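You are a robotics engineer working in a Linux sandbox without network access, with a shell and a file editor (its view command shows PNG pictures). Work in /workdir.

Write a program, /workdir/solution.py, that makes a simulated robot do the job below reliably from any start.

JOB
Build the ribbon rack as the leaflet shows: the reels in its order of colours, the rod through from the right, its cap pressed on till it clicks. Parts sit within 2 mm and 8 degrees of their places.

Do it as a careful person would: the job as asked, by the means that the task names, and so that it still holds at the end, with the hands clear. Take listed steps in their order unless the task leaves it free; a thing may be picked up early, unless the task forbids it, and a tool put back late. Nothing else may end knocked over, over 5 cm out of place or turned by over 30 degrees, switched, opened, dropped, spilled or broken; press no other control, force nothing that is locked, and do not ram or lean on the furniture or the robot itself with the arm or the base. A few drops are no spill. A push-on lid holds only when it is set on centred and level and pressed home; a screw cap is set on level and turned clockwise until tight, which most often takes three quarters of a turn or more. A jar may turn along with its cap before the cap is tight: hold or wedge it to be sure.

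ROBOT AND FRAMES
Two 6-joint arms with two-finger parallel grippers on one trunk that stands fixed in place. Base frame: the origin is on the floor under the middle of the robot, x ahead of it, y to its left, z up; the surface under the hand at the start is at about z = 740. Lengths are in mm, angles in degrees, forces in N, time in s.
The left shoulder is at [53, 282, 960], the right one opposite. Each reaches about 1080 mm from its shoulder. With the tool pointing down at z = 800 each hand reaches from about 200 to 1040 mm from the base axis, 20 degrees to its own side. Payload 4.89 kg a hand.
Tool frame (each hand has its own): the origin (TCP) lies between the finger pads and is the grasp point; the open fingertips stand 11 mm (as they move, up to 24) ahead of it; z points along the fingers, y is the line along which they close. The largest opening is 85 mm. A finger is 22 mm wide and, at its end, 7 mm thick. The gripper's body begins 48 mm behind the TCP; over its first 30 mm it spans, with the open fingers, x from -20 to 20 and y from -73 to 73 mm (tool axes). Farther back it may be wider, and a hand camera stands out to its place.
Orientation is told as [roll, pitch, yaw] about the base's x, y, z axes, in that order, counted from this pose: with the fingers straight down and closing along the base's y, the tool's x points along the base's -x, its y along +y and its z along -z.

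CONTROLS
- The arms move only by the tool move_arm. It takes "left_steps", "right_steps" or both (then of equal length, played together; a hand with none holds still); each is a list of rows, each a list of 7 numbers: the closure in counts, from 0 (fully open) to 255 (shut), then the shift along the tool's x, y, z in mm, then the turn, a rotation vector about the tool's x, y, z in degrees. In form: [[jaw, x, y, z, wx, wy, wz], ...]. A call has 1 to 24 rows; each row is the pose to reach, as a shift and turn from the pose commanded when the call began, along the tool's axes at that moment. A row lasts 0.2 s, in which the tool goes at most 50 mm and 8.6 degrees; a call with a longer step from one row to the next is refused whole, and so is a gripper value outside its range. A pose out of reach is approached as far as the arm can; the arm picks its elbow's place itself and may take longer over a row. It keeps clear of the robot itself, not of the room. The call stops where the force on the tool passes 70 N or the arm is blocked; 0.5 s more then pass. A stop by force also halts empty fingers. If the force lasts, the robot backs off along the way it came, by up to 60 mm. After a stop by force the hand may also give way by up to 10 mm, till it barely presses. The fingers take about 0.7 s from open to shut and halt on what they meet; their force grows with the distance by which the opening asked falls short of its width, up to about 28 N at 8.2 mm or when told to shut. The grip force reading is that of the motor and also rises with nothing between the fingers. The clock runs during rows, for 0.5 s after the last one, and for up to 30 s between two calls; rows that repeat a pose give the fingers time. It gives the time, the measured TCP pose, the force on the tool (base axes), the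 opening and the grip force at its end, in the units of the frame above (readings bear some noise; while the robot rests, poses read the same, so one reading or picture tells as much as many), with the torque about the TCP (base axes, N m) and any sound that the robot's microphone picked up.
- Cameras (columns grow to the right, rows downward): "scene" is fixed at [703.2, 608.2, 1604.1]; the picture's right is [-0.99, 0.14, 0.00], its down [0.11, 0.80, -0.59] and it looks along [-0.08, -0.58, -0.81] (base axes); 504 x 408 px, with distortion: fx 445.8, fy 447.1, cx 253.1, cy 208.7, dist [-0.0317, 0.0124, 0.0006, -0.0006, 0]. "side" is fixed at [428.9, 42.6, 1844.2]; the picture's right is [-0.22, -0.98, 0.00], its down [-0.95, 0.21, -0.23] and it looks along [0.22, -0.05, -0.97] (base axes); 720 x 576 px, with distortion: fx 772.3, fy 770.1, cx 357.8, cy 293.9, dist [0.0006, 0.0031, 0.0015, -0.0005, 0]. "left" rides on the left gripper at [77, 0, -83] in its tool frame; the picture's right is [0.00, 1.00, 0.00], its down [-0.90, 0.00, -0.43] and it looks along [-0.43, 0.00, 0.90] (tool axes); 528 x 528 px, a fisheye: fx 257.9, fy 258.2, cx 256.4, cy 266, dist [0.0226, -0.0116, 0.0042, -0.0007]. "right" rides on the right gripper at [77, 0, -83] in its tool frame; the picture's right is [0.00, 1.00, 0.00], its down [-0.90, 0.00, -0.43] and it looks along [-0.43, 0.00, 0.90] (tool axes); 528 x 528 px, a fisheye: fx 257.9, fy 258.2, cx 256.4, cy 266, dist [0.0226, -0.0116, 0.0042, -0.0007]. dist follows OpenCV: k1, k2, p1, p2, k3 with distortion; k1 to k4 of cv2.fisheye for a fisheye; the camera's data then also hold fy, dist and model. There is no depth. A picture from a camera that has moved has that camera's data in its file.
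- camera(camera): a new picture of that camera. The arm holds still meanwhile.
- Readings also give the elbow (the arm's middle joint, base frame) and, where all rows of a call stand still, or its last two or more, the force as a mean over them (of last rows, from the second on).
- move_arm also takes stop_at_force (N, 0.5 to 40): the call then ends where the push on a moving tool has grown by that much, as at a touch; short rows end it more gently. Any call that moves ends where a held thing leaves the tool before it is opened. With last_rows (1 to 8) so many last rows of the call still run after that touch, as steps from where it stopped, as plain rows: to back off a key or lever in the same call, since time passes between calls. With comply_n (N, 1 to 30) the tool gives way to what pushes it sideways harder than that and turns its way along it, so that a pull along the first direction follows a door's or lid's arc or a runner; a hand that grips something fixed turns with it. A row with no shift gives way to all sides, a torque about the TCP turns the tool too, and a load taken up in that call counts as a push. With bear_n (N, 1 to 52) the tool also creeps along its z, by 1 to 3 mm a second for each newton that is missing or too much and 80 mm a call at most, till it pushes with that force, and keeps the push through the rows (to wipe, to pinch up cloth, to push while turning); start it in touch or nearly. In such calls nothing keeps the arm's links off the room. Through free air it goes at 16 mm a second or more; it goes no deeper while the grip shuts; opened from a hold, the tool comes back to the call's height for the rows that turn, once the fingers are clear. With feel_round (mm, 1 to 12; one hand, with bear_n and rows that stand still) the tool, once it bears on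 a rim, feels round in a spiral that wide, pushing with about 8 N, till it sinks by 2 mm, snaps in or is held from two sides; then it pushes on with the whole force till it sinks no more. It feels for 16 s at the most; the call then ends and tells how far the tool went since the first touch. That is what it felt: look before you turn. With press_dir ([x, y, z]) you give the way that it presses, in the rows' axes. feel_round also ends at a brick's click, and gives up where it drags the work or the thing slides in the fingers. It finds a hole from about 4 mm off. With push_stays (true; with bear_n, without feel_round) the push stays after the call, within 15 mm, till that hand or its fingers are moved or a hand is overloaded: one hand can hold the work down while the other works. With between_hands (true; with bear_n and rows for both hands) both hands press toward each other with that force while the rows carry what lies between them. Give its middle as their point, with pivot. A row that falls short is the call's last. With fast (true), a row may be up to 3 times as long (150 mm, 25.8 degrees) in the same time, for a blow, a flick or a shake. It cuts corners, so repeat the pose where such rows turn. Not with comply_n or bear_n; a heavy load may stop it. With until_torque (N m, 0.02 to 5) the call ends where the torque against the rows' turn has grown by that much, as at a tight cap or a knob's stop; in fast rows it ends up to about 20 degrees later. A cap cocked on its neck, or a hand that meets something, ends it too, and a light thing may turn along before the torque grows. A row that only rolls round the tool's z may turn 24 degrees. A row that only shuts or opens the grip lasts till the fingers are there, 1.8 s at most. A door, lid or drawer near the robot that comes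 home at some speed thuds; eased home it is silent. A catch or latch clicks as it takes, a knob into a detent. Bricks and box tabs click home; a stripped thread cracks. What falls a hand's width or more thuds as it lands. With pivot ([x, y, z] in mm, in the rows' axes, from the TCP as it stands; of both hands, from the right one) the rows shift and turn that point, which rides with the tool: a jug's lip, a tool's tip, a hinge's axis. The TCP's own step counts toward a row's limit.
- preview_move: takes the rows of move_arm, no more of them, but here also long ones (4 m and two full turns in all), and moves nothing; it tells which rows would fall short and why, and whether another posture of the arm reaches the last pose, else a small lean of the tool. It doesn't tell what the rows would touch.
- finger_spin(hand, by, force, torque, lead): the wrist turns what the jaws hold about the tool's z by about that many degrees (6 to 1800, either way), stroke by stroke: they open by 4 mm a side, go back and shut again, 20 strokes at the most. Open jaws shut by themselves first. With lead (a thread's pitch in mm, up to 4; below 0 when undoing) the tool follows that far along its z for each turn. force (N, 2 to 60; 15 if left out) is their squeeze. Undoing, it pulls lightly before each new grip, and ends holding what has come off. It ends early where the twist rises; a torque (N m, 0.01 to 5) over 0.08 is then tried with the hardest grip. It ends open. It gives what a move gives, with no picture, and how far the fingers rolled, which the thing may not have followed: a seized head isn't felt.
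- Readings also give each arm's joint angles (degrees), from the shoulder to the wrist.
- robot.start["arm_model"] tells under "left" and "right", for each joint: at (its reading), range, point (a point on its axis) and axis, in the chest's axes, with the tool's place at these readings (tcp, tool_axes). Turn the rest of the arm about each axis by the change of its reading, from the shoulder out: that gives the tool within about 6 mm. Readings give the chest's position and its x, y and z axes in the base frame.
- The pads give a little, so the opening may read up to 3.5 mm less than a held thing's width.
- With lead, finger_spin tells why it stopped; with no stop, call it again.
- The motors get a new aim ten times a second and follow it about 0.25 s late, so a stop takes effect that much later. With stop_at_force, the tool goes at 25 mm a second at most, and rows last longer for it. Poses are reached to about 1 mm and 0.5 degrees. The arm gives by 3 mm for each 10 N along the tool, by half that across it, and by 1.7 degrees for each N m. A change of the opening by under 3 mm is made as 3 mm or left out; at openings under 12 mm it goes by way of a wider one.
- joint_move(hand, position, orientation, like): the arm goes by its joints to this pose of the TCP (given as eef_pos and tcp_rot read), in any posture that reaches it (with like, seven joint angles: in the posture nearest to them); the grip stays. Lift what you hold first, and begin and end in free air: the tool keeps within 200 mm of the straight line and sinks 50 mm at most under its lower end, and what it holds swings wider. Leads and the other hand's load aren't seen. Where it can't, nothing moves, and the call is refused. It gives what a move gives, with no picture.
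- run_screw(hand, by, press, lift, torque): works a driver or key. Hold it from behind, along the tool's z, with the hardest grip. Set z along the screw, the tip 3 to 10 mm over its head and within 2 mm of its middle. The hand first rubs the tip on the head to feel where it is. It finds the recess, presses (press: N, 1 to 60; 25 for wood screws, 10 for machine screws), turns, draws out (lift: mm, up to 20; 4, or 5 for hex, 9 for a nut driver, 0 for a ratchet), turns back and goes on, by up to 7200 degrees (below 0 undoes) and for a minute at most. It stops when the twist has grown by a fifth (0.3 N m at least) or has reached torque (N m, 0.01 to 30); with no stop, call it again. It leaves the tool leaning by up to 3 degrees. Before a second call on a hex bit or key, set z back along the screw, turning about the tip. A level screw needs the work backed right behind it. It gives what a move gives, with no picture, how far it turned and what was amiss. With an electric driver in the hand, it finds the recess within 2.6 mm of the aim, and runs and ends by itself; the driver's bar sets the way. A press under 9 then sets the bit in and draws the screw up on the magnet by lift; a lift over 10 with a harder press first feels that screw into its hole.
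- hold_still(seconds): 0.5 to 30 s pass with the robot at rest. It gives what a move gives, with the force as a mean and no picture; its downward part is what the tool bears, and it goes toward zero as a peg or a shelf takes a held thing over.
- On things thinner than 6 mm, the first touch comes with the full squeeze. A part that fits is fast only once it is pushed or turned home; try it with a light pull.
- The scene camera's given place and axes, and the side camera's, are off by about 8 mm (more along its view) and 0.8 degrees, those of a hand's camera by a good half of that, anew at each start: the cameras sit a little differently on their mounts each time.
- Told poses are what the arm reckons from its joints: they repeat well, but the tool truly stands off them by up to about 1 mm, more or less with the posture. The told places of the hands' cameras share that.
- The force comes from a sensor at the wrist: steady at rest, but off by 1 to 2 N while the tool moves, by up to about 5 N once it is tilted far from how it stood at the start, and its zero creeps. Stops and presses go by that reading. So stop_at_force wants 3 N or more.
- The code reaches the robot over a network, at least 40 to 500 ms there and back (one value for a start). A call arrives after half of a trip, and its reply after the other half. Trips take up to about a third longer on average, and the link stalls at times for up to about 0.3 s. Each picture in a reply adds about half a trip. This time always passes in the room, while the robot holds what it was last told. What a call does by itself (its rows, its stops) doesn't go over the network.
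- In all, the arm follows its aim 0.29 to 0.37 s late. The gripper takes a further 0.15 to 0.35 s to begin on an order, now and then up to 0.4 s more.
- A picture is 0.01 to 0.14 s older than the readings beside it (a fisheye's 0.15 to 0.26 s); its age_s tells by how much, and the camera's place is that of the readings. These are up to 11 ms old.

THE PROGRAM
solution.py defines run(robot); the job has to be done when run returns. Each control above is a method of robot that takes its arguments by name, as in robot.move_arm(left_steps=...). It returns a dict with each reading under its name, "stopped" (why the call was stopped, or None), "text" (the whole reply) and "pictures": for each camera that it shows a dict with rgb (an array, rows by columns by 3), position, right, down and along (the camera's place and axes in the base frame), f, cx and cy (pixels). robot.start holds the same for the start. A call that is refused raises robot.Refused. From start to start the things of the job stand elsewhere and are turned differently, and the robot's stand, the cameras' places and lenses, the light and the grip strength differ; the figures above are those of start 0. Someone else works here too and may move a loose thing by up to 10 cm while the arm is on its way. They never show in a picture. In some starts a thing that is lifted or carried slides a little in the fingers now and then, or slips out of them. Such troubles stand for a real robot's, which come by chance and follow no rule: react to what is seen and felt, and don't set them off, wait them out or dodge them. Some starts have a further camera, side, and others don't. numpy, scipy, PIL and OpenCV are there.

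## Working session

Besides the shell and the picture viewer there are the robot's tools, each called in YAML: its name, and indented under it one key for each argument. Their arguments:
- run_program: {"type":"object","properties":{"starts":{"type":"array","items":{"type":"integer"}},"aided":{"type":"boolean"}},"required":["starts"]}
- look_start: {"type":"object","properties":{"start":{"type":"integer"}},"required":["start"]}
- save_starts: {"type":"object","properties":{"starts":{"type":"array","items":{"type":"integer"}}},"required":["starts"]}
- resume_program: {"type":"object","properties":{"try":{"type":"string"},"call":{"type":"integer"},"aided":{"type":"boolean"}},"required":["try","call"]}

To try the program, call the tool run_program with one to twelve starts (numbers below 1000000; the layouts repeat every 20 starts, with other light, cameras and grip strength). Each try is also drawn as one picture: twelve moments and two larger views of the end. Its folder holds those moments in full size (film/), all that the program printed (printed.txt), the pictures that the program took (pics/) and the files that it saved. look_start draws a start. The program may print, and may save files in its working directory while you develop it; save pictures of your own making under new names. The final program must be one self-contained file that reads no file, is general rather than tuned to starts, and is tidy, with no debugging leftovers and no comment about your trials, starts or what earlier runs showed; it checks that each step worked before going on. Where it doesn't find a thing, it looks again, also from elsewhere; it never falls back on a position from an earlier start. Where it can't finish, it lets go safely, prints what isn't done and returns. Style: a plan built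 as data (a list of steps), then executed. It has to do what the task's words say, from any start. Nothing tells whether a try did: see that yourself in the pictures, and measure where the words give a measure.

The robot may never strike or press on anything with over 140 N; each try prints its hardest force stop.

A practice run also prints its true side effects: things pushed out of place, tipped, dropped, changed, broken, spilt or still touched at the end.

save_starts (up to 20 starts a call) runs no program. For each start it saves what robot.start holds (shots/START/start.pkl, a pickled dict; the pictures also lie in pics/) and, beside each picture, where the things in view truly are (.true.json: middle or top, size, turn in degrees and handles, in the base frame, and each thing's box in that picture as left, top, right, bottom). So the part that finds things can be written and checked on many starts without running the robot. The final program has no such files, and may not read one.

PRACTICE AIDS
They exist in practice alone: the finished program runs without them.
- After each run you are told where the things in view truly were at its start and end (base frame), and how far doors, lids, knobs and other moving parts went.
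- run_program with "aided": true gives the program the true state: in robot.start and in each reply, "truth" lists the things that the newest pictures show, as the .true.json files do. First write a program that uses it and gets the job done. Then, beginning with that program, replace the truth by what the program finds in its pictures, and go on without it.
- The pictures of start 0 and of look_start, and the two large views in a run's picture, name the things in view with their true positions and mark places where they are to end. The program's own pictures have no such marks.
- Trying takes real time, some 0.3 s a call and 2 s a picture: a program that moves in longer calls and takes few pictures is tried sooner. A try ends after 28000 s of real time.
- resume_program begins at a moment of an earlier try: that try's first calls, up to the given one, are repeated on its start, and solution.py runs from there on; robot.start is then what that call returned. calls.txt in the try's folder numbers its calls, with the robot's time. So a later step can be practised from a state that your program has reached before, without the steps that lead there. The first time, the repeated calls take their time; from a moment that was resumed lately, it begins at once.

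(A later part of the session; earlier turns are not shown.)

```bash
cd /workdir && cat src/60_grips.py src/70_handling.py
```

```text
# --------------------------------------------------------------------------
# Choosing a grip that suits both where a part lies and where it is to go
# --------------------------------------------------------------------------
STEEPEST = 66.0                     # greatest tilt of the tool
LOOK_FROM = 50.0                    # height over a grip from which the part is looked at


@dataclass
class Grip:
    hand: Hand
    tool: np.ndarray                # the tool's pose in the part's frame
    start: np.ndarray               # the part's pose now, rolled to suit if it is round
    goal: np.ndarray                # the part's pose where it is to go
    short: float                    # how far short of the goal the fingers have to let go
    cost: float


def tilt(tools):
    return np.degrees(np.arccos(np.clip(-tools[..., 2, 2], -1, 1)))


def holds_of(pinch):
    """Tool poses in the part's frame, and how far down the list of holds each one is."""
    tools, ranks = [], []
    for (rank, (x, z, bite)), angle, flip in itertools.product(enumerate(pinch.holds), range(96), pinch.flips):
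        reach = pose((0, 0, bite - fingertip(pinch.width)))
        tools.append(pinch.frame @ pose((x, 0, z)) @ turn(Y, 3.75 * angle) @ turn(Z, flip) @ reach)
        ranks.append(rank)
    return np.array(tools), np.array(ranks)


def pad_contact(pinch, tool):
    """Length of the patch over which the pads bear on the part."""
    x0, x1, z0, z1 = pinch.face
    x, z = np.meshgrid(np.arange(x0, x1 + 0.1, 0.5), np.arange(z0, z1 + 0.1, 0.5))
    local = place(inverse(tool) @ pinch.frame, np.c_[x.ravel(), 0 * x.ravel(), z.ravel()])
    tip = fingertip(pinch.width)
    under = local[(np.abs(local[:, 0]) < 10.5) & (local[:, 2] < tip - 0.5) & (local[:, 2] > tip - 36)]
    return norm(np.ptp(under, axis=0)) if len(under) else 0.0


def tightness(room, least):
    return np.inf if room < least else 0.04 * max(0, 7 - room) ** 2


def choose_grip(bench, thing, start, pinch, goals, way, hands=None):
    """The cheapest grip that brings a thing from a pose to one of some goals along a last way, or None."""
    kind, skyline = thing.kind, bench.skyline(thing)
    holds, ranks = holds_of(pinch)
    perched = bench.clearance(kind.shape, [start], thing) < 3
    starts = np.array([start @ turn(X, roll) for roll in range(0, 360 if kind.round else 1, 15)])
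    goals = np.array(goals)
    picking, placing = (tilt(poses[:, None] @ holds) for poses in (starts, goals))
    costs = ((picking[:, None] / 30) ** 2 + (placing[None] / 30) ** 2 + 0.4 * ranks
             + np.where((picking[:, None] > STEEPEST) | (placing[None] > STEEPEST), np.inf, 0))
    shut, loose, wide = (gripper_shape(opening) for opening in (pinch.width, pinch.loose, pinch.wide))

    @functools.lru_cache(maxsize=None)
    def raised(s, h):
        """The hold, lifted clear of what the part lies on."""
        tool = starts[s] @ holds[h]
        lift = max(0, TABLE + 1.2 - place(tool, shut.corners)[:, 2].min())
        if kind.round and picking[s, h] > 45 and abs(start[2, 0]) > 0.9:
            lift = max(lift, 0.2 * np.ptp(pinch.face[:2]))
        if perched:
            lack = 1.8 - bench.clearance(shut, [shifted(tool, lift * Z)], thing)
            lift += lack if 0 < lack < 12 else 0
        return tuple(np.round(starts[s][2, :3] * lift, 1))

    @functools.lru_cache(maxsize=None)
    def contact_cost(h, lift):
        hold = shifted(holds[h], lift)
        length = pad_contact(pinch, hold)
        fouled = min(clearance(fingers, [hold], kind.shape, pose()) for fingers in (loose, wide))
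        return np.inf if length < 5 or fouled < 0.8 else (8 / length) ** 2

    @functools.lru_cache(maxsize=None)
    def pick_cost(s, h):
        tool = starts[s] @ shifted(holds[h], raised(s, h))
        if any(gap(tool, old)[0] < 6 and gap(tool, old)[1] < 12 for old in thing.spurned):
            return np.inf
        column = [shifted(tool, up * Z) for up in (0, 12, 28, LOOK_FROM)]
        return tightness(bench.clearance(wide, column, thing), 1.0)

    @functools.lru_cache(maxsize=None)
    def place_cost(g, h, lift):
        tool = goals[g] @ shifted(holds[h], lift)

        def room_to_let_go(short):
            at = shifted(tool, short * unit(way))
            room = bench.clearance(loose, [at], thing)
            fits = place(at, shut.corners)[:, 2].min() > TABLE + 0.5 and room > (1.5 if kind.short < 20 else 5)
            return room * fits

        if not room_to_let_go(kind.short):
            return np.inf, 0
        short = next(short for short in np.linspace(0, kind.short, 12) if room_to_let_go(short))
        rest = [shifted(tool, share * way) for share in (0.3, 0.6, 1) if share * norm(way) > short]
        room = min(room_to_let_go(short), bench.clearance(shut, rest, thing))
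        return tightness(room, 0.8) + 1.5 * short / kind.short, short

    @functools.lru_cache(maxsize=None)
    def arm_cost(hand, at_goal, index, h, lift):
        tool = (goals if at_goal else starts)[index] @ shifted(holds[h], lift)
        ends = tool, shifted(tool, way if at_goal else LOOK_FROM * Z)
        if min(bench.arm_room(hand, end, skyline) for end in ends) < 0:
            return np.inf
        return max(hand.posture(end).strain for end in ends) ** 6 + max(0, hand.sided(tool)[1, 3]) / 200

    best = Grip(None, None, None, None, 0, 40.0)
    for s, g, h in zip(*np.unravel_index(np.argsort(costs, axis=None), costs.shape)):
        if costs[s, g, h] >= best.cost:
            break
        lift = raised(s, h)
        for hand in (hands or bench.hands) if pick_cost(s, h) < np.inf else ():
            cost = costs[s, g, h] + pick_cost(s, h)
            for extra in (lambda: arm_cost(hand, False, s, h, lift), lambda: contact_cost(h, lift),
                          lambda: arm_cost(hand, True, g, h, lift), lambda: place_cost(g, h, lift)[0]):
                cost += extra() if cost < best.cost else 0
            if cost < best.cost:
                hold = shifted(holds[h], lift)
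                cost += abs(hand.posture(starts[s] @ hold).roll - hand.posture(goals[g] @ hold).roll) / 300
            if cost < best.cost:
                best = Grip(hand, hold, starts[s], goals[g], place_cost(g, h, lift)[1], cost)
    return best if best.hand else None


# --------------------------------------------------------------------------
# Taking parts up, setting them down and letting them into their seats
# --------------------------------------------------------------------------
GUARD = 6.0                         # N at which a careful move stops
NUDGES = 0.6 * np.array([(0, 0), (0, 0), (1, 0), (-1, 0), (0, 1), (0, -1), (1, 1), (-1, -1), (1, -1), (-1, 1)])


def close_by(A, B, mm, degrees):
    distance, angle = gap(A, B)
    return distance < mm and angle < degrees


def off_the_table(tool, pinch):
    lowest = place(tool, gripper_shape(pinch.width).corners)[:, 2].min()
    return shifted(tool, max(0, TABLE + 1.2 - lowest) * Z)


def squared(held, hold):
    """A part's pose in the tool's frame, once the closing pads have centred it and set it square."""
    spin = rotation_vector(held[:3, :3] @ hold[:3, :3])[1]
    return pose(place(held, hold[:3, 3]) * (1, 0, 1)) @ turn(Y, spin) @ inverse(hold)


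def draw_out(bench, hand):
    """Draws a part that has just been gripped sideways from under whatever overhangs it."""
    thing = hand.load
    snug = min(0, bench.clearance(thing.shape, [thing.pose], thing))

    def room(shifts):
        moves = np.array([pose(shift) for shift in shifts])
        return min(bench.clearance(thing.shape, moves @ thing.pose, thing),
                   bench.clearance(hand.shape, moves @ hand.tool, thing))

    def merit(step):
        aside, up = room([step / 3, 2 * step / 3, step]), room(step + np.outer(range(6, 60, 6), Z))
        return min(aside - snug, 0.5) + min(up, 5) - norm(step) / 30

    if room(np.outer(range(6, 60, 6), Z)) < snug - 1:
        steps = [np.array([*side, 2]) for mm in (12, 24, 36) for side in arc(mm, step=30)]
        hand.move(shifted(hand.tool, max(steps, key=merit)), mm=5, guard=GUARD)


def take(bench, thing, pinch, goals, way, hands=None):
    """Picks a thing up with a grip that suits one of the goals. Gives the grip, or None if there is none."""
    for _ in range(4):
        grip = choose_grip(bench, thing, thing.pose, pinch, goals, way, hands)
        if grip is None:
            return None
        hand, thing.pose = grip.hand, grip.start
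        hand.set_jaw(pinch.wide)
        thing.spurned.append(grip.start @ grip.tool)
        bench.travel(hand, shifted(grip.start @ grip.tool, LOOK_FROM * Z))
        bench.sight(thing, [hand.look()])
        if not close_by(thing.pose, grip.start, 4, 5):
            thing.spurned.pop()
            continue
        tool = off_the_table(thing.pose @ grip.tool, pinch)
        hand.move(shifted(tool, 0.8 * LOOK_FROM * Z), tool, mm=5, guard=GUARD)
        bench.sight(thing, [hand.look()])
        tool = off_the_table(thing.pose @ grip.tool, pinch)
        if not close_by(hand.tool, tool, 1.5, 3) and close_by(hand.tool, tool, 5, 6):
            hand.move(tool, mm=2.5, guard=GUARD)
        if close_by(hand.tool, tool, 2.5, 4):
            hand.fingers(0)
            if max(-4, 2 - pinch.width) < hand.width - pinch.width < 2.5:
                hand.load, hand.pinch, hand.held = thing, pinch, squared(inverse(hand.tool) @ thing.pose, grip.tool)
                thing.seat, thing.spurned = None, []
                draw_out(bench, hand)
                return grip
            hand.fingers(pinch.wide)
        hand.move(shifted(hand.tool, LOOK_FROM * Z))
    raise Setback(f"the {thing.name} could not be gripped")


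def release(bench, hand, leeway):
    """Lets go, lifts the hand clear and looks where the part has stayed."""
    thing, hand.load = hand.load, None
    thing.leeway = leeway
    hand.fingers(hand.pinch.loose)
    hand.move(shifted(hand.tool, 12 * Z), shifted(hand.tool, 60 * Z), mm=20)
    return hand.look()


def elbow_room(bench, thing, points):
    """How far each of some points is from the other things and from the table's edge."""
    free = np.uint8((bench.skyline(thing) == 0) & TableMap.area(*bench.table))
    return sample(cv2.distanceTransform(free, cv2.DIST_L2, 5), TableMap.cells(points)) * TableMap.CELL


def free_spots(bench, thing, wish, margin=45):
    """Places within both hands' reach with room for a thing and a hand round it, the nearest first."""
    spots = np.array(list(itertools.product(range(420, 760, 20), range(-260, 261, 20))), float)
    lack = np.maximum(0, thing.shape.radius + margin - elbow_room(bench, thing, spots))
    return spots[np.argsort(norm(spots - wish[:2], axis=1) + 12 * lack)]


def resting_poses(kind, spot, rests):
    yaws = range(0, 360, 60) if kind.shape.radius < 60 else (90, -90)
    return [on_table(*spot, yaw) @ shifted(rest, -place(rest, kind.shape.middle) * (1, 1, 0)) @ twin
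            for rest in rests for twin in kind.twins for yaw in yaws]


def set_down(bench, hand, goal):
    """Puts what the hand holds on the table."""
    thing = hand.load
    bench.travel(hand, shifted(goal @ inverse(hand.held), 18 * Z))
    if thing is not bench.base:
        bench.shows_held(hand, [hand.look()])
    tool = off_the_table(goal @ inverse(hand.held), hand.pinch)
    hand.move(shifted(tool, 8 * Z), tool, mm=3, guard=GUARD)
    thing.pose = goal
    bench.sight(thing, [release(bench, hand, RESTING)])


def put_away(bench, hand):
    """Puts what the hand holds on a free place: in a stable way if the grip allows one, else as it hangs."""
    thing, skyline = hand.load, bench.skyline(hand.load)
    spots = free_spots(bench, thing, thing.middle)
    for spot in spots[:40:4]:
        goals = resting_poses(thing.kind, spot, hand.pinch.onto)
        if thing.kind.round:
            goals = [goal @ turn(X, roll) for goal in goals for roll in range(0, 360, 30)]
        for goal in sorted(goals, key=lambda goal: gap(goal, thing.pose)[1] + 3 * tilt(goal @ inverse(hand.held))):
            tool = goal @ inverse(hand.held)
            if (tilt(tool) < STEEPEST and off_the_table(tool, hand.pinch)[2, 3] - tool[2, 3] < 12
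                    and bench.arm_room(hand, tool, skyline) > 0 and bench.clearance(hand.shape, [tool], thing) > 5):
                return set_down(bench, hand, goal)
    lowest = place(thing.pose, thing.shape.corners)[:, 2].min()
    set_down(bench, hand, shifted(thing.pose, (*(spots[0] - thing.middle[:2]), TABLE - lowest)))


def drag(bench, thing):
    """Bears on a thing with shut fingers and draws it toward more room. Tells whether a hand got at it."""
    skyline, points = bench.skyline(thing), place(thing.pose, thing.shape.points)
    top = pose((*thing.middle[:2], points[norm((points - thing.middle)[:, :2], axis=1) < 13, 2].max()))
    steps = np.array([(*side, 0) for side in arc(60, step=15)])
    fouling = [min(2, bench.clearance(thing.shape, [shifted(thing.pose, step * i / 8) for i in range(1, 9)], thing))
               for step in steps]
    merits = 10 * np.array(fouling) + elbow_room(bench, thing, points + steps[:, None]).mean(1)
    hands = sorted(bench.hands, key=lambda hand: hand.sided(top)[1, 3])
    for step, lean, hand, yaw in itertools.product(steps[np.argsort(-merits)[:6]], (0, 15, 30), hands, range(0, 360, 30)):
        tool = top @ turn(Z, yaw) @ turn(Y, lean) @ pose(fingertip(0) * Z, DOWN)
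        way = [shifted(tool, shift) for shift in (LOOK_FROM * Z, 20 * Z, 0 * Z, step / 2, step)]
        if min(bench.arm_room(hand, at, skyline) for at in way) > 0 and bench.clearance(gripper_shape(0), way, thing) > 2:
            hand.set_jaw(0)
            bench.travel(hand, way[0])
            hand.move(way[1], shifted(tool, -4 * Z), mm=3, guard=GUARD)
            bearing = shifted(hand.tool, -2.5 * Z)
            hand.move(bearing, shifted(bearing, step), mm=4, guard=3 * GUARD)
            hand.move(shifted(hand.tool, LOOK_FROM * Z), mm=20)
            return True
    return False


def move_aside(bench, thing, handy):
    """Lays a thing in the open, if possible in a handy pose; where there is no room for any pinch, drags it."""
    spots = free_spots(bench, thing, np.array([540, 40]))[:12:8]

    @functools.lru_cache(maxsize=None)
    def goals(pinch, picky):
        return [goal for spot in spots for goal in resting_poses(thing.kind, spot, pinch.onto) if not picky or handy(goal)]

    for picky, slack, pinch in itertools.product((True, False), (18, 8), thing.kind.pinches):
        grip = goals(pinch, picky) and take(bench, thing, replace(pinch, slack=slack), goals(pinch, picky), 18 * Z)
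        if grip:
            return set_down(bench, grip.hand, grip.goal)
    dragged = drag(bench, thing)
    thing.leeway, thing.spurned = None, []
    if not dragged:
        raise Setback(f"no hand can get at the {thing.name}")


def seat_error(bench, thing):
    """Shift along the rack's axes, and angle, by which a part is off its place."""
    now, home, kind = inverse(bench.base.pose) @ thing.pose, thing.home, thing.kind
    ways = [now @ twin for twin in kind.twins]
    angle = min(gap(rolled_like(way, home) if kind.round else way, home)[1] for way in ways)
    return place(now, kind.shape.middle) - place(home, kind.shape.middle), angle


def sits(bench, thing, play=(0, 0, 0)):
    shift, angle = seat_error(bench, thing)
    return norm(np.maximum(np.abs(shift) - play - thing.kind.play * X, 0)) < 1.8 and angle < 7


def fetch(bench, thing, hands=None):
    """Takes a thing so that it can go to its seat; the grip's goal is given in the rack's frame."""
    kind = thing.kind
    for _ in range(4):
        if thing.leeway is None:
            bench.find(thing)
        rack = bench.base.pose
        goals = [rack @ thing.home @ turn(X, lean) @ twin for lean in kind.leans for twin in kind.twins]
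        errand = kind.pinches[0], goals, rack[:3, :3] @ kind.approach, hands
        grip = take(bench, thing, *errand)
        if grip:
            grip.goal = inverse(rack) @ grip.goal
            return grip
        move_aside(bench, thing, lambda at: choose_grip(bench, thing, at, *errand))
    raise Setback(f"no grip brings the {thing.name} to its seat")


def tool_at(bench, grip, shift):
    """The tool's pose with the held part shifted off its seat along the rack's axes."""
    return bench.base.pose @ shifted(grip.goal, shift) @ inverse(grip.hand.held)


def line_up(bench, grip, shift, pictures=None):
    """Measures part and base and corrects the hand, till the part stands at a shift from its seat."""
    for _ in range(4):
        bench.measure(grip.hand, pictures() if pictures else [grip.hand.look()])
        tool = tool_at(bench, grip, shift)
        settled, near = (close_by(grip.hand.tool, tool, *limits) for limits in ((2, 1.2), (12, 15)))
        if near:
            grip.hand.move(tool, mm=20)
        else:
            bench.travel(grip.hand, tool)
        if settled:
            break
    if not near:
        raise Setback(f"the {grip.hand.load.name} cannot be lined up with its seat")


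def let_in(bench, grip):
    """Lowers the held part into its seat; after a touch on the way it lifts and lines up anew."""
    hand, thing = grip.hand, grip.hand.load
    above = np.array(thing.kind.approach, float)
    bench.travel(hand, tool_at(bench, grip, above))
    for nudge in NUDGES * max(1, thing.kind.play):
        line_up(bench, grip, above + (*nudge, 0))
        depths = np.r_[above[2]:14:-5, 14:grip.short:-2.5, grip.short]
        hand.move(*(tool_at(bench, grip, (*nudge, depth)) for depth in depths[1:]), mm=5.1, guard=GUARD)
        left = seat_error(bench, thing)[0][2]
        if left < thing.kind.short + 1:
            return
        hand.move(shifted(hand.tool, (above[2] - left) * Z), mm=15)
    raise Setback(f"the {thing.name} does not go into its seat")
```

```bash
cd /workdir && cat src/80_steps.py src/90_plan.py; cat tail_dev.py
```

```text
# --------------------------------------------------------------------------
# The steps. Each one checks its own result and raises Setback if it is wrong.
# --------------------------------------------------------------------------
LIGHT_GUARD = 4.0                   # N, less than it takes to shove the full rack
HARDEST_PRESS = 52.0                # N on the cap
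CLOSEST_PRESS = 294.0               # mm between the hands; any closer, and there is no cap between them


def spot(bench, thing, views):
    """Finds a thing that lies in its usual way."""
    guesses = bench.search(thing, views, thing.kind.rests[:1])
    if guesses and guesses[0].merit > SURE:
        bench.note(thing, guesses[0].pose)
    else:
        bench.find(thing)


def survey(bench):
    """Finds the table and the kit, and calibrates the hands' cameras on the base."""
    things = bench.things
    for thing in things.values():
        thing.pose, thing.leeway = thing.pose if thing is bench.room else None, None
    views = bench.overview()
    middle, foot = find_table(views)
    bench.table = middle[0] - 390, foot[0] + 170, middle[1] - 585, middle[1] + 585
    bench.note(bench.room, on_table(*foot, 0))
    spot(bench, bench.base, views)
    angles = (-80, 25), (-35, 50), (0, 5), (45, 35), (90, 15)
    close = (bench.look_at(hand, bench.base.middle, 230, yaw if hand is bench.right else -yaw, slant)
             for hand in (bench.right, bench.left) for yaw, slant in angles)
    bench.note(bench.base, calibrate(bench.hands, close, bench.base, [bench.room]))

    full = Thing("holder", FULL_HOLDER, "wood")
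    spot(bench, full, views)
    bench.note(things["holder"], full.pose)
    sort_plates(bench, [full.pose @ pose(slot) for slot in HOLDER_SLOTS], views)
    sort_reels(bench, views)
    spot(bench, things["ruler"], views)
    spot(bench, things["rod"], views)
    rod = things["rod"].pose
    bench.note(things["stand"], on_table(*place(rod, (-116, 0, 0))[:2], heading(rod)))
    spot(bench, things["cap"], views)


def sort_plates(bench, slots, views):
    """The two darkest plates in the holder are the cheeks."""
    search = Search(Thing("plate", DIVIDER), views, [])

    def lightness(slot):
        top = place(slot, np.c_[np.zeros(12), arc(14, (0, 48), step=30)])
        return np.median([sample(views[v].tones, views[v].project(top))[:, 2] for v in search.best_views(top[0], 3)])

    slots = sorted(slots, key=lightness)
    for kind, own in ((CHEEK, slots[:2]), (DIVIDER, slots[2:])):
        plates = [thing for thing in bench.things.values() if thing.kind is kind]
        for plate, slot in zip(plates, sorted(own, key=lambda slot: slot[1, 3])):
            bench.note(plate, slot, LOOSE)


def sort_reels(bench, views):
    """Finds the reels by their shape, then tells them apart by hue."""
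    any_reel, found = Thing("reel", REEL), []
    for guess in bench.search(any_reel, views, REEL.rests[:1]):
        if guess.merit > SURE and all(gap(guess.pose, other)[0] > 40 for other in found):
            found.append(guess.pose)
    search, colours = Search(any_reel, views, []), list(RIBBONS)
    errors = np.array([[search.hue_error(at, colour) for at in found] for colour in colours])
    for c, f in zip(*linear_sum_assignment(errors ** 2)):
        bench.note(bench.things[f"{colours[c]} reel"], found[f])
    for colour in colours:
        if bench.things[f"{colour} reel"].leeway is None:
            bench.find(bench.things[f"{colour} reel"])


def well_placed(at):
    return abs(wrap(heading(at) + 90)) < 20 and 500 < at[0, 3] < 790 and abs(at[1, 3]) < 160 and at[2, 2] > 0.999


def face_base(bench):
    """Stands the base with its pegs toward the robot, where both hands reach both of its ends."""
    base = bench.base
    if well_placed(base.pose):
        return
    skyline = bench.skyline(base)
    footprint = np.array(list(itertools.product(np.linspace(-1, 1, 27), np.linspace(-1, 1, 11), [0])))

    def crowding(at):
        return sum(weight * sample(skyline, TableMap.cells(place(at, footprint * (127 + margin, 53 + margin, 0)))).any()
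                   for margin, weight in ((0, 1e4), (15, 150), (35, 80)))

    places = [on_table(x, y, yaw) for x in range(520, 760, 15) for y in range(-135, 136, 15) for yaw in (-102, -90, -78)]
    goal = min(places, key=lambda at: crowding(at) + gap(at, on_table(640, 0, -90))[0] + 5 * abs(heading(at) + 90))
    errand = BASE.pinches[0], [goal], 18 * Z
    grip = take(bench, base, *errand)
    if grip:
        set_down(bench, grip.hand, goal)
    else:
        move_aside(bench, base, lambda at: choose_grip(bench, base, at, *errand))
    if not well_placed(base.pose):
        raise Setback("the base does not face the robot")


def hand_for(bench, x):
    return bench.right if x > 0 else bench.left


def rack_views(bench, x):
    """Pictures of the rack about a place along it, from the front and from above."""
    x = np.clip(x, -80, 80)
    target, ahead = place(bench.base.pose, (x, AXIS_Y, AXIS_Z)), heading(bench.base.pose) + 90
    views = [bench.look_at(hand_for(bench, x), target, 215, ahead + yaw, slant)
             for yaw, slant in ((x / 5, 50), (0, 8))]
    bench.sight(bench.base, views, 2, 1)
    return views


def is_seated(bench, thing, views):
    """Looks whether a part is in its seat, with more pictures where the given ones leave a doubt."""
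    if not (views and bench.shows_in_rack(thing, views) and sits(bench, thing)):
        if not bench.shows_in_rack(thing, rack_views(bench, thing.home[0, 3])):
            bench.lose(thing)
    seated = thing.leeway is not None and sits(bench, thing)
    thing.seat = inverse(bench.base.pose) @ thing.pose if seated else None
    return seated


def check_seat(bench, thing, views=None):
    if not is_seated(bench, thing, views):
        bench.done.discard(thing.name)
        raise Setback(f"the {thing.name} does not sit in its place")


def leaning(bench, thing):
    """A plate that has jammed aslant in its slot would stand in the way of the reels to come."""
    only_plates = all(part.kind in PLATES for part in bench.riders(bench.base))
    return only_plates and seat_error(bench, thing)[1] > 2


def seat_part(bench, thing):
    """Sets a cheek, a divider, a reel or the ruler into the base."""
    if sits(bench, thing, (4, 4, 4)) and is_seated(bench, thing, None) and not leaning(bench, thing):
        return
    for _ in range(3):
        grip = fetch(bench, thing)
        let_in(bench, grip)
        thing.pose = bench.base.pose @ thing.home
        views = [release(bench, grip.hand, LOOSE)]
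        bench.sight(bench.base, views, 2, 1)
        check_seat(bench, thing, views)
        if not leaning(bench, thing):
            return


def thirds(parts):
    """The middle of each third of the rack, and the parts that belong there."""
    return [(x, [part for part in parts if abs(part.home[0, 3] - x) < 41]) for x in (-80, 0, 80)]


def inspect(bench):
    """Looks the whole rack over; the step of a part that is amiss comes due again."""
    for x, parts in thirds(bench.riders(bench.base)):
        views = rack_views(bench, x)
        for part in parts:
            check_seat(bench, part, views)
            if leaning(bench, part):
                bench.done.discard(part.name)


def rack_x(bench, at):
    return (inverse(bench.base.pose) @ at)[0, 3]


def watch_rod(bench, hand):
    """Pictures of the rod's way in, by the hand that holds it and by the other one."""
    mouth = place(bench.base.pose, (CHEEK_FACE + 30, AXIS_Y, AXIS_Z))
    ahead, watcher = heading(bench.base.pose) + 90, bench.other(hand)
    views = [bench.look_at(watcher, mouth, 220, ahead + yaw, slant) for yaw, slant in ((-40, 20), (-15, 62))]
    return views + [hand.look()]


def tip_inside(bench, rod):
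    x, y, z = place(inverse(bench.base.pose) @ rod.pose, -ROD_LENGTH * X)
    return -200 < x < CHEEK_FACE + 3 and np.hypot(y - AXIS_Y, z - AXIS_Z) < 14


def feed_rod(bench, grip):
    """Leads the held rod through the holes as far as the fingers can go; the other hand watches the base."""
    hand, rod, watcher = grip.hand, grip.hand.load, bench.other(grip.hand)
    stages = np.linspace(ROD_LENGTH - 15, grip.short, 4)
    for nudge in 2 * NUDGES:
        out = min(ROD.approach[0], rack_x(bench, rod.pose) - CHEEK_FACE + 8)
        line_up(bench, grip, (out, *nudge), lambda: watch_rod(bench, hand))
        bench.look_at(watcher, place(bench.base.pose, (-50, 0, 30)), 240, heading(bench.base.pose) + 80, 45)
        aims, before = [tool_at(bench, grip, (stage, *nudge)) for stage in stages if stage < out], bench.base.pose
        for aim in aims:
            stopped = hand.move(aim, mm=5, guard=LIGHT_GUARD)
            bench.sight(bench.base, [watcher.look()], 5, 1)
            if stopped or not close_by(before, bench.base.pose, 3, 1):
                break
        else:
            return
    raise Setback("the rod does not pass the holes")


def upright(bench, hand, x, z):
    """The tool pointing down over the rod's axis, with the camera toward the middle of the rack."""
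    outward = 1 if hand is bench.right else -1
    return bench.base.pose @ pose((x, AXIS_Y, z), np.diag([-outward, outward, -1.0]))


def pusher(bench, hand, x):
    """The tool's pose with the side of the shut fingers at x on the rod's axis."""
    return upright(bench, hand, x, AXIS_Z + fingertip(0) - 11) @ pose(-11 * X)


def push_knob(bench):
    """The right hand's shut fingers push the rod's knob up to the cheek, and stay behind it."""
    hand, rod = bench.right, bench.things["rod"]
    hand.set_jaw(0)
    bench.travel(hand, pusher(bench, hand, rack_x(bench, rod.pose) + KNOB_LENGTH + 12))
    hand.move(pusher(bench, hand, CHEEK_FACE + KNOB_LENGTH - 1.5), mm=4, guard=LIGHT_GUARD)
    rod.pose = bench.base.pose @ pose((rack_x(bench, hand.tool) - 11 - KNOB_LENGTH, AXIS_Y, ROD_Z))


def step_back(bench, hand):
    """Draws pushing fingers back from the rack's end and lifts them."""
    back = hand.tool @ pose(-10 * X)
    hand.move(back, shifted(back, 60 * Z), mm=15)


def thread_rod(bench, rod):
    """Leads the rod in from the right and pushes it home."""
    if not sits(bench, rod, (ROD.short + 10, 2, 3)):
        grip = fetch(bench, rod, [bench.right])
        hand = grip.hand
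        if tip_inside(bench, rod):
            hand.move(tool_at(bench, grip, (rack_x(bench, rod.pose) - CHEEK_FACE, 0, 0)), mm=3)
        else:
            bench.travel(hand, tool_at(bench, grip, ROD.approach))
        try:
            feed_rod(bench, grip)
        except Setback:
            if hand.load:
                depth = CHEEK_FACE + ROD.approach[0] - rack_x(bench, rod.pose)
                hand.move(shifted(hand.tool, max(0, depth) * rod.pose[:3, 0]), mm=5)
            raise
        release(bench, hand, LOOSE)
    push_knob(bench)
    step_back(bench, bench.right)
    check_seat(bench, rod)


def start_cap(bench, cap):
    """Takes the cap and slips it over the rod's tip, with the other hand behind the knob."""
    grip = fetch(bench, cap, [bench.left])
    bench.travel(grip.hand, tool_at(bench, grip, CAP.approach))
    push_knob(bench)
    bench.right.backing = True
    for nudge in 2 * NUDGES:
        line_up(bench, grip, np.add(CAP.approach, (0, *nudge)))
        grip.hand.move(tool_at(bench, grip, (-grip.short, *nudge)), mm=2.5, guard=GUARD)
        if seat_error(bench, cap)[0][0] > -CAP.short:
            return release(bench, grip.hand, LOOSE)
        grip.hand.move(tool_at(bench, grip, (CAP.approach[0], *nudge)), mm=5)
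    raise Setback("the cap does not go over the rod")


def squeeze(bench):
    """Both hands' shut fingers close in on cap and knob till the cap clicks, then draw back."""
    link, axis = bench.left.link, bench.base.pose[:3, 0]

    def advance(mm):
        link.call("move_arm", **{f"{hand.side}_steps": [[SHUT, mm, 0, 0, 0, 0, 0]] * 2 for hand in bench.hands})
        return np.subtract(bench.right.reading("force"), bench.left.reading("force")) @ axis / 2

    unloaded, gone = advance(-2), 0
    while not link.clicked and gone < 26 and gap(bench.left.tool, bench.right.tool)[0] > CLOSEST_PRESS:
        gone += 0.8
        if abs(advance(0.8) - unloaded) > HARDEST_PRESS:
            break
    advance(-gone - 5)


def press_cap(bench, cap):
    """Sets the cap on the rod's left end and presses it on till it clicks."""
    hand = bench.left
    if sits(bench, cap, (CAP.short + 3, 1, 1)):
        push_knob(bench)
        bench.right.backing = True
    else:
        start_cap(bench, cap)
    if not bench.shows_in_rack(cap, rack_views(bench, -CHEEK_X)):
        bench.lose(cap)
        raise Setback("the cap has not stayed on the rod")
    hand.set_jaw(0)
    bench.travel(hand, pusher(bench, hand, rack_x(bench, cap.pose) - CAP_LENGTH - 10))
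    hand.move(pusher(bench, hand, -CHEEK_FACE - CAP_LENGTH), mm=2.5, guard=3)
    squeeze(bench)
    bench.right.backing = False
    for pressing in bench.hands:
        step_back(bench, pressing)
    check_seat(bench, cap)
    if not hand.link.clicked:
        raise Setback("the cap has not clicked")


def slide(bench, part):
    """Takes a reel, or the cap with the rod, by its rim and slides it along the axis to its place."""
    hand, width = hand_for(bench, part.home[0, 3]), part.kind.pinches[0].width
    beside, height = -19 * (part.kind is CAP), AXIS_Z + fingertip(width) - 9
    tool = upright(bench, hand, rack_x(bench, part.pose) + beside, height)
    hand.set_jaw(width + 12)
    bench.travel(hand, shifted(tool, 45 * Z))
    if not hand.move(tool, mm=5, guard=GUARD):
        hand.fingers(width - 3)
        hand.move(upright(bench, hand, part.home[0, 3] + beside, height + 0.4), mm=1)
        hand.fingers(width + 10)
    hand.move(shifted(hand.tool, 45 * Z), mm=20)


def centre_parts(bench):
    """Brings back the rod and the reels where threading and pressing have shifted them."""
    for x, parts in thirds([thing for thing in bench.things.values() if thing.kind in (CAP, REEL)]):
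        for _ in range(5):
            views = rack_views(bench, x)
            astray = [p for p in parts if bench.shows_in_rack(p, views) and abs(seat_error(bench, p)[0][0]) > 1.1]
            if not astray:
                break
            for part in reversed(astray):
                slide(bench, part)
        else:
            raise Setback(f"the {astray[0].name} does not stay in its place")
# --------------------------------------------------------------------------
# The plan, in the leaflet's order
# --------------------------------------------------------------------------
@dataclass
class Step:
    title: str                      # for a part, its name
    action: callable
    seat: np.ndarray = None         # the part's place in the rack


PLAN = [
    Step("finding the kit", survey),
    Step("standing the base", face_base),
    Step("left cheek", seat_part, pose((-CHEEK_X, AXIS_Y, SLOT_FLOOR))),
    Step("right cheek", seat_part, pose((CHEEK_X, AXIS_Y, SLOT_FLOOR))),
    *(Step(f"divider {n}", seat_part, pose(((n - 3.5) * PITCH, AXIS_Y, SLOT_FLOOR))) for n in range(1, 7)),
    Step("the check before the reels", inspect),
    *(Step(f"{colour} reel", seat_part, pose(((n - 3) * PITCH, AXIS_Y, AXIS_Z))) for n, colour in enumerate(RIBBONS)),
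    Step("the check before the rod", inspect),
    Step("rod", thread_rod, pose((CHEEK_FACE, AXIS_Y, ROD_Z))),
    Step("cap", press_cap, pose((-CHEEK_FACE - 1.7, AXIS_Y, ROD_Z))),
    Step("ruler", seat_part, pose((0, PEG_Y, BASE_TOP))),
    Step("centring rod and reels", centre_parts),
]
ATTEMPTS = 8


def free_hands(bench):
    for hand in bench.hands:
        hand.backing = False
        hand.move(shifted(hand.tool, max(0, TABLE + 140 - hand.tool[2, 3]) * Z), mm=25)
    for hand in bench.hands:
        if hand.load:
            put_away(bench, hand)


def recover(bench):
    """After a setback: lifts the hands, empties the fingers and finds what is lost."""
    free_hands(bench)
    if PLAN[0].title in bench.done:
        for thing in bench.things.values():
            if thing.leeway is None:
                bench.find(thing)


def withdraw(bench):
    with contextlib.suppress(Setback):
        free_hands(bench)
    for hand in bench.hands:
        with contextlib.suppress(Setback):
            bench.park(hand)


def carry_out(bench, step):
    if step.seat is None:
        step.action(bench)
    else:
        bench.things[step.title].home = step.seat
        step.action(bench, bench.things[step.title])
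    bench.done.add(step.title)


def run(robot):
    bench, setbacks, troubled = Bench(robot), collections.Counter(), False
    while due := [step for step in PLAN if step.title not in bench.done]:
        if setbacks[due[0].title] == ATTEMPTS:
            break
        try:
            if troubled:
                recover(bench)
            carry_out(bench, due[0])
            troubled = False
        except Setback as setback:
            print(f"{due[0].title}: {setback}")
            setbacks[due[0].title] += 1
            troubled = True
    withdraw(bench)
    print("not done: " + ", ".join(step.title for step in due) if due else "the rack is built")
# ---- dev tail ----
import pickle, time, os, json, traceback, sys
np.set_printoptions(precision=1, suppress=True, linewidth=200)
CFG = json.load(open('/workdir/cfg.json')); CFG = CFG.get(os.getcwd().split('start')[-1], CFG)
LOG = open('log.txt', 'w'); STATES = open('states.pkl', 'wb')
D = type('D', (), dict(n=0, bench=None, t=0.0, truth=None, cpu=0))
def log(*a): print(f'[{D.n} {D.t:.0f}s]', *a, file=LOG, flush=True)
def dump(b):
    return dict(table=b.table, done=set(b.done), things={k: {f: getattr(t, f) for f in ('pose', 'leeway', 'seat', 'home')} for k, t in b.things.items()},
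                hands={h.side: dict(mount=h.mount, offset=h.offset, jaw=h.jaw, load=h.load and h.load.name, held=h.held, pinch=h.pinch and dict(vars(h.pinch)), backing=h.backing) for h in b.hands},
                readings={k: v for k, v in b.left.link.readings.items() if k not in ('pictures',)})
def restore(b, s):
    b.table = s['table']; b.done = s.get('done', set())
    for k, v in s['things'].items(): b.things[k].__dict__.update(v)
    for h in b.hands:
        h.__dict__.update(s['hands'][h.side]); h.load = h.load and b.things[h.load]; h.pinch = h.pinch and Pinch(**h.pinch)
_call = Link.call
RNG = np.random.default_rng(int(os.getcwd().split('start')[-1]) + CFG.get('seed', 0))
DROPS = {}   # rows of carrying before the fingers open
for word, (count, rows) in CFG.get('drops', {}).items():
    names = [p.title for p in PLAN if p.seat is not None and word in p.title]
    for name in RNG.permutation(names)[:count]: DROPS[str(name)] = RNG.uniform(0.05, 1) * rows
def fumble(a):
    for h in D.bench.hands:
        rows = a.get(h.side + '_steps')
        if rows and h.load and h.load.name in DROPS and ('stop_at_force' not in a or h.load.kind is ROD):
            name = h.load.name; i = max(1, int(DROPS[name]) + 1); DROPS[name] -= len(rows)
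            if i < min(len(rows), 13):
                del DROPS[name]; jaw = int(max(0, 255 * (1 - (h.pinch.width + 16) / 85)))
                on = (rows[i:i + 3] + [rows[:i + 3][-1]] * 5)[:5]
                a[h.side + '_steps'] = rows[:i] + [[jaw, *r[1:]] for r in on] + [[255, *on[-1][1:]]] * 5
                a.pop('stop_at_force', None)
                return True
def call(self, control, **a):
    if D.bench: pickle.dump((D.n, dump(D.bench)), STATES); STATES.flush()
    fumbled = control == 'move_arm' and D.bench and fumble(a)
    r = _call(self, control, **a); D.n += 1; D.t = r.get('time', D.t)
    if fumbled: r['stopped'] = 'practice drop'
    if control == 'camera': D.truth = r.get('truth')
    heard = [l for l in r['text'].split('\n') if 'heard' in l or 'sound' in l]
    if r.get('stopped') or heard or ('left_steps' in a and 'right_steps' in a):
        sides = [s for s in ('left', 'right') if s + '_steps' in a]
        log('  !', (r.get('stopped') or '')[:75], heard, *[(s, np.array(r[s + '_eef_pos']), np.array(r[s + '_force'])) for s in sides])
    return r
Link.call = call
def versus(t):
    names = {'base': 'rack base'}
    own = names.get(t.name) or {CHEEK: 'end cheek', DIVIDER: 'divider', REEL: 'ribbon reel'}.get(t.kind)
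    c = [np.array(q['centre']) for q in (D.truth or []) if q['name'] == own and 'centre' in q]
    if not c or t.pose is None: return ''
    e = min((t.middle - q for q in c), key=norm)
    return f'err{e}'
_near = Search.near
def near(self, at, *a, **k):
    t = time.process_time(); g = _near(self, at, *a, **k); D.last = f'm{g.merit:.2f} q{g.quality:.2f} n{g.support} moved{place(g.pose, g.shape.middle) - place(at, g.shape.middle)} {gap(g.pose, at)[1]:.1f}deg cpu{time.process_time() - t:.1f}'
    return g
Search.near = near
def wrapm(cls, name, after):
    f = getattr(cls, name) if cls else globals()[name]
    def g(*a, **k):
        r = None
        try:
            r = f(*a, **k); return r
        finally:
            try: after(r, *a, **k)
            except Exception as e: log('logfail', name, repr(e))
    if cls: setattr(cls, name, g)
    else: globals()[name] = g
wrapm(Bench, 'shows', lambda r, b, t, *a, **k: log('  sight', t.name, D.last, versus(t)))
wrapm(Bench, 'shows_held', lambda r, b, h, *a: log('  held', h.load.name, D.last, versus(h.load), 'w', h.width))
wrapm(Bench, 'search', lambda r, b, t, v, rests, *a, **k: log('  search', t.name, len(v), 'views', 'rests' if rests else 'free', *[f'{g.merit:.2f}{g.pose[:3, 3].round()}' for g in r[:3]]))
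wrapm(Bench, 'find', lambda r, b, t: log('  find', t.name, t.leeway is not None, versus(t)))
wrapm(None, 'choose_grip', lambda g, b, t, at, p, *a, **k: at is t.pose and log('  grip', t.name, f'w{p.width}+{p.slack}', g and f"{g.hand.side} c{g.cost:.1f} t{tilt(g.start @ g.tool):.0f}/{tilt(g.goal @ g.tool):.0f} s{g.short:.0f}"))
wrapm(Hand, 'fingers', lambda r, h, o: log('  fingers', h.side, o, '->', h.width))
_print = print
def print(*a, **k):
    if not k: log('PRINT', *a)
    _print(*a, **k)
_init = Bench.__init__
def init(self, robot):
    _init(self, robot); D.bench = self
    res = CFG.get('resume')
    if res:
        f = open(f"/workdir/runs/{res['try']}/states.pkl", 'rb')
        while True:
            n, s = pickle.load(f)
            if n == res['call']: break
        restore(self, s); D.n = n
        for p in PLAN:
            if p.seat is not None and p.title in self.done: self.things[p.title].home = p.seat
        self.left.link.clicked = 'cap' in self.done
        if 'step' in res: self.done = {p.title for p in PLAN[:[p.title for p in PLAN].index(res['step'])]}
    if CFG.get('until'): PLAN[:] = PLAN[:[p.title for p in PLAN].index(CFG['until']) + 1]
Bench.__init__ = init
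_carry = carry_out
def carry_out(b, step):
    log('STEP', step.title, f'cpu {time.process_time():.0f}'); return _carry(b, step)
wrapm(Bench, 'in_rack', lambda g, b, t, v: log('  in_rack', t.name, len(v), f'q{g.quality:.2f} n{g.support}', place(inverse(b.base.pose) @ g.pose, t.shape.middle) - place(t.home, t.shape.middle)))
_run = run
def run(robot):
    try: _run(robot)
    except Exception:
        log(traceback.format_exc()); _print('CRASH', traceback.format_exc()[-300:])
    if D.bench: pickle.dump((D.n, dump(D.bench)), STATES); STATES.flush()
    log('END', f'cpu {time.process_time():.0f} rss {__import__("resource").getrusage(0).ru_maxrss >> 10}')
```

```bash
cd /workdir && grep -n "STEP cap" runs/025_start126/log.txt | head -2; awk '/STEP cap/{f=1} f' runs/025_start126/log.txt | cut -c1-170 | head -90; cat mx.py | head -50
```

```text
273:[375 942s] STEP cap cpu 176
283:[387 983s] STEP cap cpu 183
[375 942s] STEP cap cpu 176
[375 942s]   grip cap w22+18 left c6.6 t49/41 s0
[378 960s]   sight cap m1.51 q0.56 n33 moved[-1.9  0.4 -0.1] 0.0deg cpu0.1 
[380 964s]   sight cap m1.58 q0.82 n28 moved[-2.6 -0.4  0.4] 0.0deg cpu0.1 
[381 966s]   fingers left 0 -> 21.4
[383 975s]   ! practice drop [] ('left', array([745. , 144.1, 866.4]), array([ 0.6, -2.7,  0.2]))
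[383 975s] PRINT cap: the cap has left the left hand
[387 983s]   in_rack cap 1 q0.24 n8 [ 1.2 -0.   0. ]
[387 983s]   search cap 1 views rests 1.73[688. 210. 751.] 0.84[748. 102. 790.] 0.77[737.  99. 854.]
[387 983s]   find cap True 
[387 983s] STEP cap cpu 183
[387 983s]   grip cap w22+18 left c3.0 t30/4 s0
[389 989s]   sight cap m1.78 q0.83 n44 moved[ 0.9 -0.7  0. ] 2.8deg cpu0.1 
[389 989s]   grip cap w22+18 left c3.5 t30/4 s0
[391 993s]   sight cap m1.56 q0.61 n30 moved[-2.  -0.1 -0. ] 2.5deg cpu0.1 
[393 997s]   sight cap m1.21 q0.51 n24 moved[-1.7 -0.3 -0.1] 9.5deg cpu0.1 
[394 999s]   fingers left 0 -> 19.5
[395 1000s]   ! stopped in row 3 (left hand): the held thing left the tool; the commanded p [] ('left', array([686.8, 192.7, 815. ]), array([ 1.3, -1.2,  1.1]))
[395 1000s] PRINT cap: the cap has left the left hand
[399 1007s]   in_rack cap 1 q0.50 n24 [-9.3 -0.  -0. ]
[399 1007s]   search cap 1 views rests 1.84[665. 211. 751.] 1.82[665. 211. 751.] 1.69[665. 211. 755.]
[399 1007s]   find cap True 
[399 1007s] STEP cap cpu 188
[399 1007s]   grip cap w22+18 left c2.5 t30/0 s0
[401 1013s]   sight cap m1.40 q0.59 n26 moved[-1.3 -0.2  0.1] 2.6deg cpu0.1 
[403 1017s]   sight cap m1.21 q0.56 n27 moved[-0.9 -0.1 -0.1] 6.0deg cpu0.1 
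[404 1019s]   fingers left 0 -> 19.5
[405 1020s]   ! stopped in row 3 (left hand): the held thing left the tool; the commanded p [] ('left', array([683. , 198.1, 809.1]), array([ 1. , -0.8,  0.5]))
[405 1020s] PRINT cap: the cap has left the left hand
[409 1027s]   in_rack cap 1 q0.43 n21 [-5.9 -0.   0. ]
[409 1027s]   search cap 1 views rests 1.32[664. 215. 751.] 1.29[664. 214. 751.] 1.29[664. 215. 751.]
[411 1033s]   in_rack cap 2 q0.39 n38 [-5.7  0.   0. ]
[411 1033s]   search cap 2 views rests 1.22[664. 215. 753.] 1.18[664. 215. 751.] 1.17[664. 215. 757.]
[411 1033s]   in_rack cap 2 q0.39 n38 [-5.7  0.   0. ]
[411 1033s]   search cap 2 views free 1.20[664. 215. 752.] 0.99[748. 109. 790.] 0.06[685. 216. 746.]
[411 1033s]   find cap True 
[411 1033s] STEP cap cpu 197
[411 1033s]   grip cap w22+18 left c2.5 t30/0 s0
[414 1046s]   sight cap m1.33 q0.56 n25 moved[-0.9 -0.2  0. ] 1.0deg cpu0.1 
[416 1050s]   sight cap m1.15 q0.50 n24 moved[-1.1  0.5 -0.2] 7.4deg cpu0.1 
[417 1052s]   fingers left 0 -> 19.1
[418 1053s]   ! stopped in row 3 (left hand): the held thing left the tool; the commanded p [] ('left', array([683.9, 200. , 805.4]), array([ 1.3, -0.6,  0.8]))
[418 1053s] PRINT cap: the cap has left the left hand
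[422 1060s]   in_rack cap 1 q0.35 n7 [-13.3  -0.    0. ]
[422 1060s]   search cap 1 views rests 1.13[660. 220. 771.] 0.95[748. 116. 790.] 0.59[661. 221. 751.]
[424 1065s]   in_rack cap 2 q0.40 n19 [-9.1  0.1  0.1]
[424 1065s]   search cap 2 views rests 1.21[660. 223. 764.] 1.00[748. 112. 790.] 0.51[661. 221. 751.]
[424 1065s]   in_rack cap 2 q0.40 n19 [-9.1  0.1  0.1]
[424 1065s]   search cap 2 views free 1.00[748. 112. 790.] -0.40[723.  84. 765.] -0.64[673. 211. 746.]
[424 1065s]   find cap True 
[424 1065s] STEP cap cpu 205
[424 1065s]   grip cap w22+18 left c1.9 t15/4 s0
[426 1078s]   sight cap m1.52 q0.79 n26 moved[  2.1  -2.2 -17.2] 2.3deg cpu0.1 
[426 1078s]   grip cap w22+18 None
[426 1078s]   grip cap w22+18 None
[426 1078s]   grip cap w22+18 None
[426 1078s]   grip cap w22+8 None
[426 1078s]   grip cap w22+8 None
[426 1078s]   grip cap w22+18 None
[426 1078s]   grip cap w22+18 None
[426 1078s]   grip cap w22+8 None
[426 1078s]   grip cap w22+8 None
[428 1115s]   ! stopped in row 19 (left hand): the force on the tool changed by as much as  [] ('left', array([673.1, 221.3, 784.5]), array([ 0.7, -1. ,  2.6]))
[432 1125s]   in_rack cap 1 q0.49 n24 [-12.6  -0.    0. ]
[432 1125s]   search cap 1 views rests 2.10[658. 208. 751.] 2.10[658. 208. 751.] 1.61[679. 209. 747.]
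[432 1125s]   find cap True 
[432 1125s]   grip cap w22+18 left c2.6 t30/0 s0
[434 1132s]   sight cap m1.49 q0.52 n24 moved[-1.3 -0.3  0. ] 1.5deg cpu0.1 
[436 1135s]   sight cap m1.42 q0.60 n29 moved[-0.9 -0.8  0. ] 4.6deg cpu0.1 
[438 1139s]   fingers left 0 -> 19.1
[439 1140s]   ! stopped in row 3 (left hand): the held thing left the tool; the commanded p [] ('left', array([676. , 194.6, 801. ]), array([ 1.1, -1.3,  0.6]))
[439 1140s] PRINT cap: the cap has left the left hand
[443 1148s]   in_rack cap 1 q0.41 n20 [-11.3  -0.    0. ]
[443 1148s]   search cap 1 views rests 1.82[658. 216. 751.] 1.82[658. 216. 751.] 1.82[657. 216. 751.]
[443 1148s]   find cap True 
[443 1148s] STEP cap cpu 342
[443 1148s]   grip cap w22+18 left c2.5 t30/0 s0
[445 1154s]   sight cap m1.44 q0.61 n30 moved[-1.5  0.2 -0. ] 2.4deg cpu0.1 
[447 1158s]   sight cap m1.14 q0.46 n22 moved[-1.3 -0.7 -0.1] 4.4deg cpu0.1 
[448 1160s]   fingers left 0 -> 19.5
[449 1161s]   ! stopped in row 3 (left hand): the held thing left the tool; the commanded p [] ('left', array([676.5, 200.6, 800.9]), array([ 0.8, -1.1,  1. ]))
[449 1161s] PRINT cap: the cap has left the left hand
[453 1168s]   in_rack cap 1 q0.30 n6 [-14.1   0.    0. ]
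[453 1168s]   search cap 1 views rests 1.52[663. 215. 766.] 1.27[657. 228. 770.] 0.90[748. 117. 790.]
[455 1174s]   in_rack cap 2 q0.44 n14 [-6.4 -0.  -0.1]
[455 1174s]   search cap 2 views rests 1.04[748. 109. 790.] 0.95[655. 230. 761.] 0.50[656. 229. 750.]
[455 1174s]   in_rack cap 2 q0.44 n14 [-6.4 -0.  -0.1]
[455 1174s]   search cap 2 views free 1.04[748. 109. 790.] 0.49[741. 103. 785.] 0.49[743.  96. 776.]
[458 1189s]   in_rack cap 3 q0.32 n25 [-6.9  0.   0. ]
[458 1189s]   search cap 3 views rests 0.92[748. 110. 790.] 0.37[655. 229. 758.] 0.26[663. 217. 751.]
# usage: mx.py RUN:call[:thing] ... [-r] [-hN] : one crop (about the thing, or the middle) from each, with the world as known after that call
from ov import *
ims=[]; raw='-r' in sys.argv; half=([int(a[2:]) for a in sys.argv if a.startswith('-h')] or [140])[0]; k=max(1,round(280/half)); cache={}
for a in [a for a in sys.argv[1:] if a[0]!='-']:
    r,n,*name=a.split(':'); n=int(n); run=glob.glob(f'/workdir/runs/{r}*')[0].split('/')[-1]
    S=cache.get(run) or cache.setdefault(run,states(run)); b,v=view_at(run,n,S)
    im=draw(v,[] if raw else [(t.shape,t.pose) for t in b.known(b.room)]+[(b.things[x].shape,b.things[x].pose) for x in name if b.things[x].leeway is None],scale=k)
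    c=v.project(b.things[name[0]].middle) if name else np.array([264,280]); c=np.clip((c*k).astype(int),half*k,(528-half)*k)
    im=im[c[1]-half*k:c[1]+half*k,c[0]-half*k:c[0]+half*k].copy(); cv2.putText(im,a,(5,20),0,.6,(0,255,255),2); ims.append(im)
m=min(len(ims),3 if len(ims)!=4 else 2)
while len(ims)%m: ims.append(ims[0]*0)
cv2.imwrite('/workdir/v/a.png',np.vstack([np.hstack(ims[i:i+m]) for i in range(0,len(ims),m)]))
```

```bash
cd /workdir && export OMP_NUM_THREADS=1 OPENBLAS_NUM_THREADS=1 && python3 mx.py 025_start126:389:cap 025_start126:391:cap 025_start126:393:cap 025_start126:399:cap 025_start126:403:cap 025_start126:422:cap -h70
```

```text
(no output)
```

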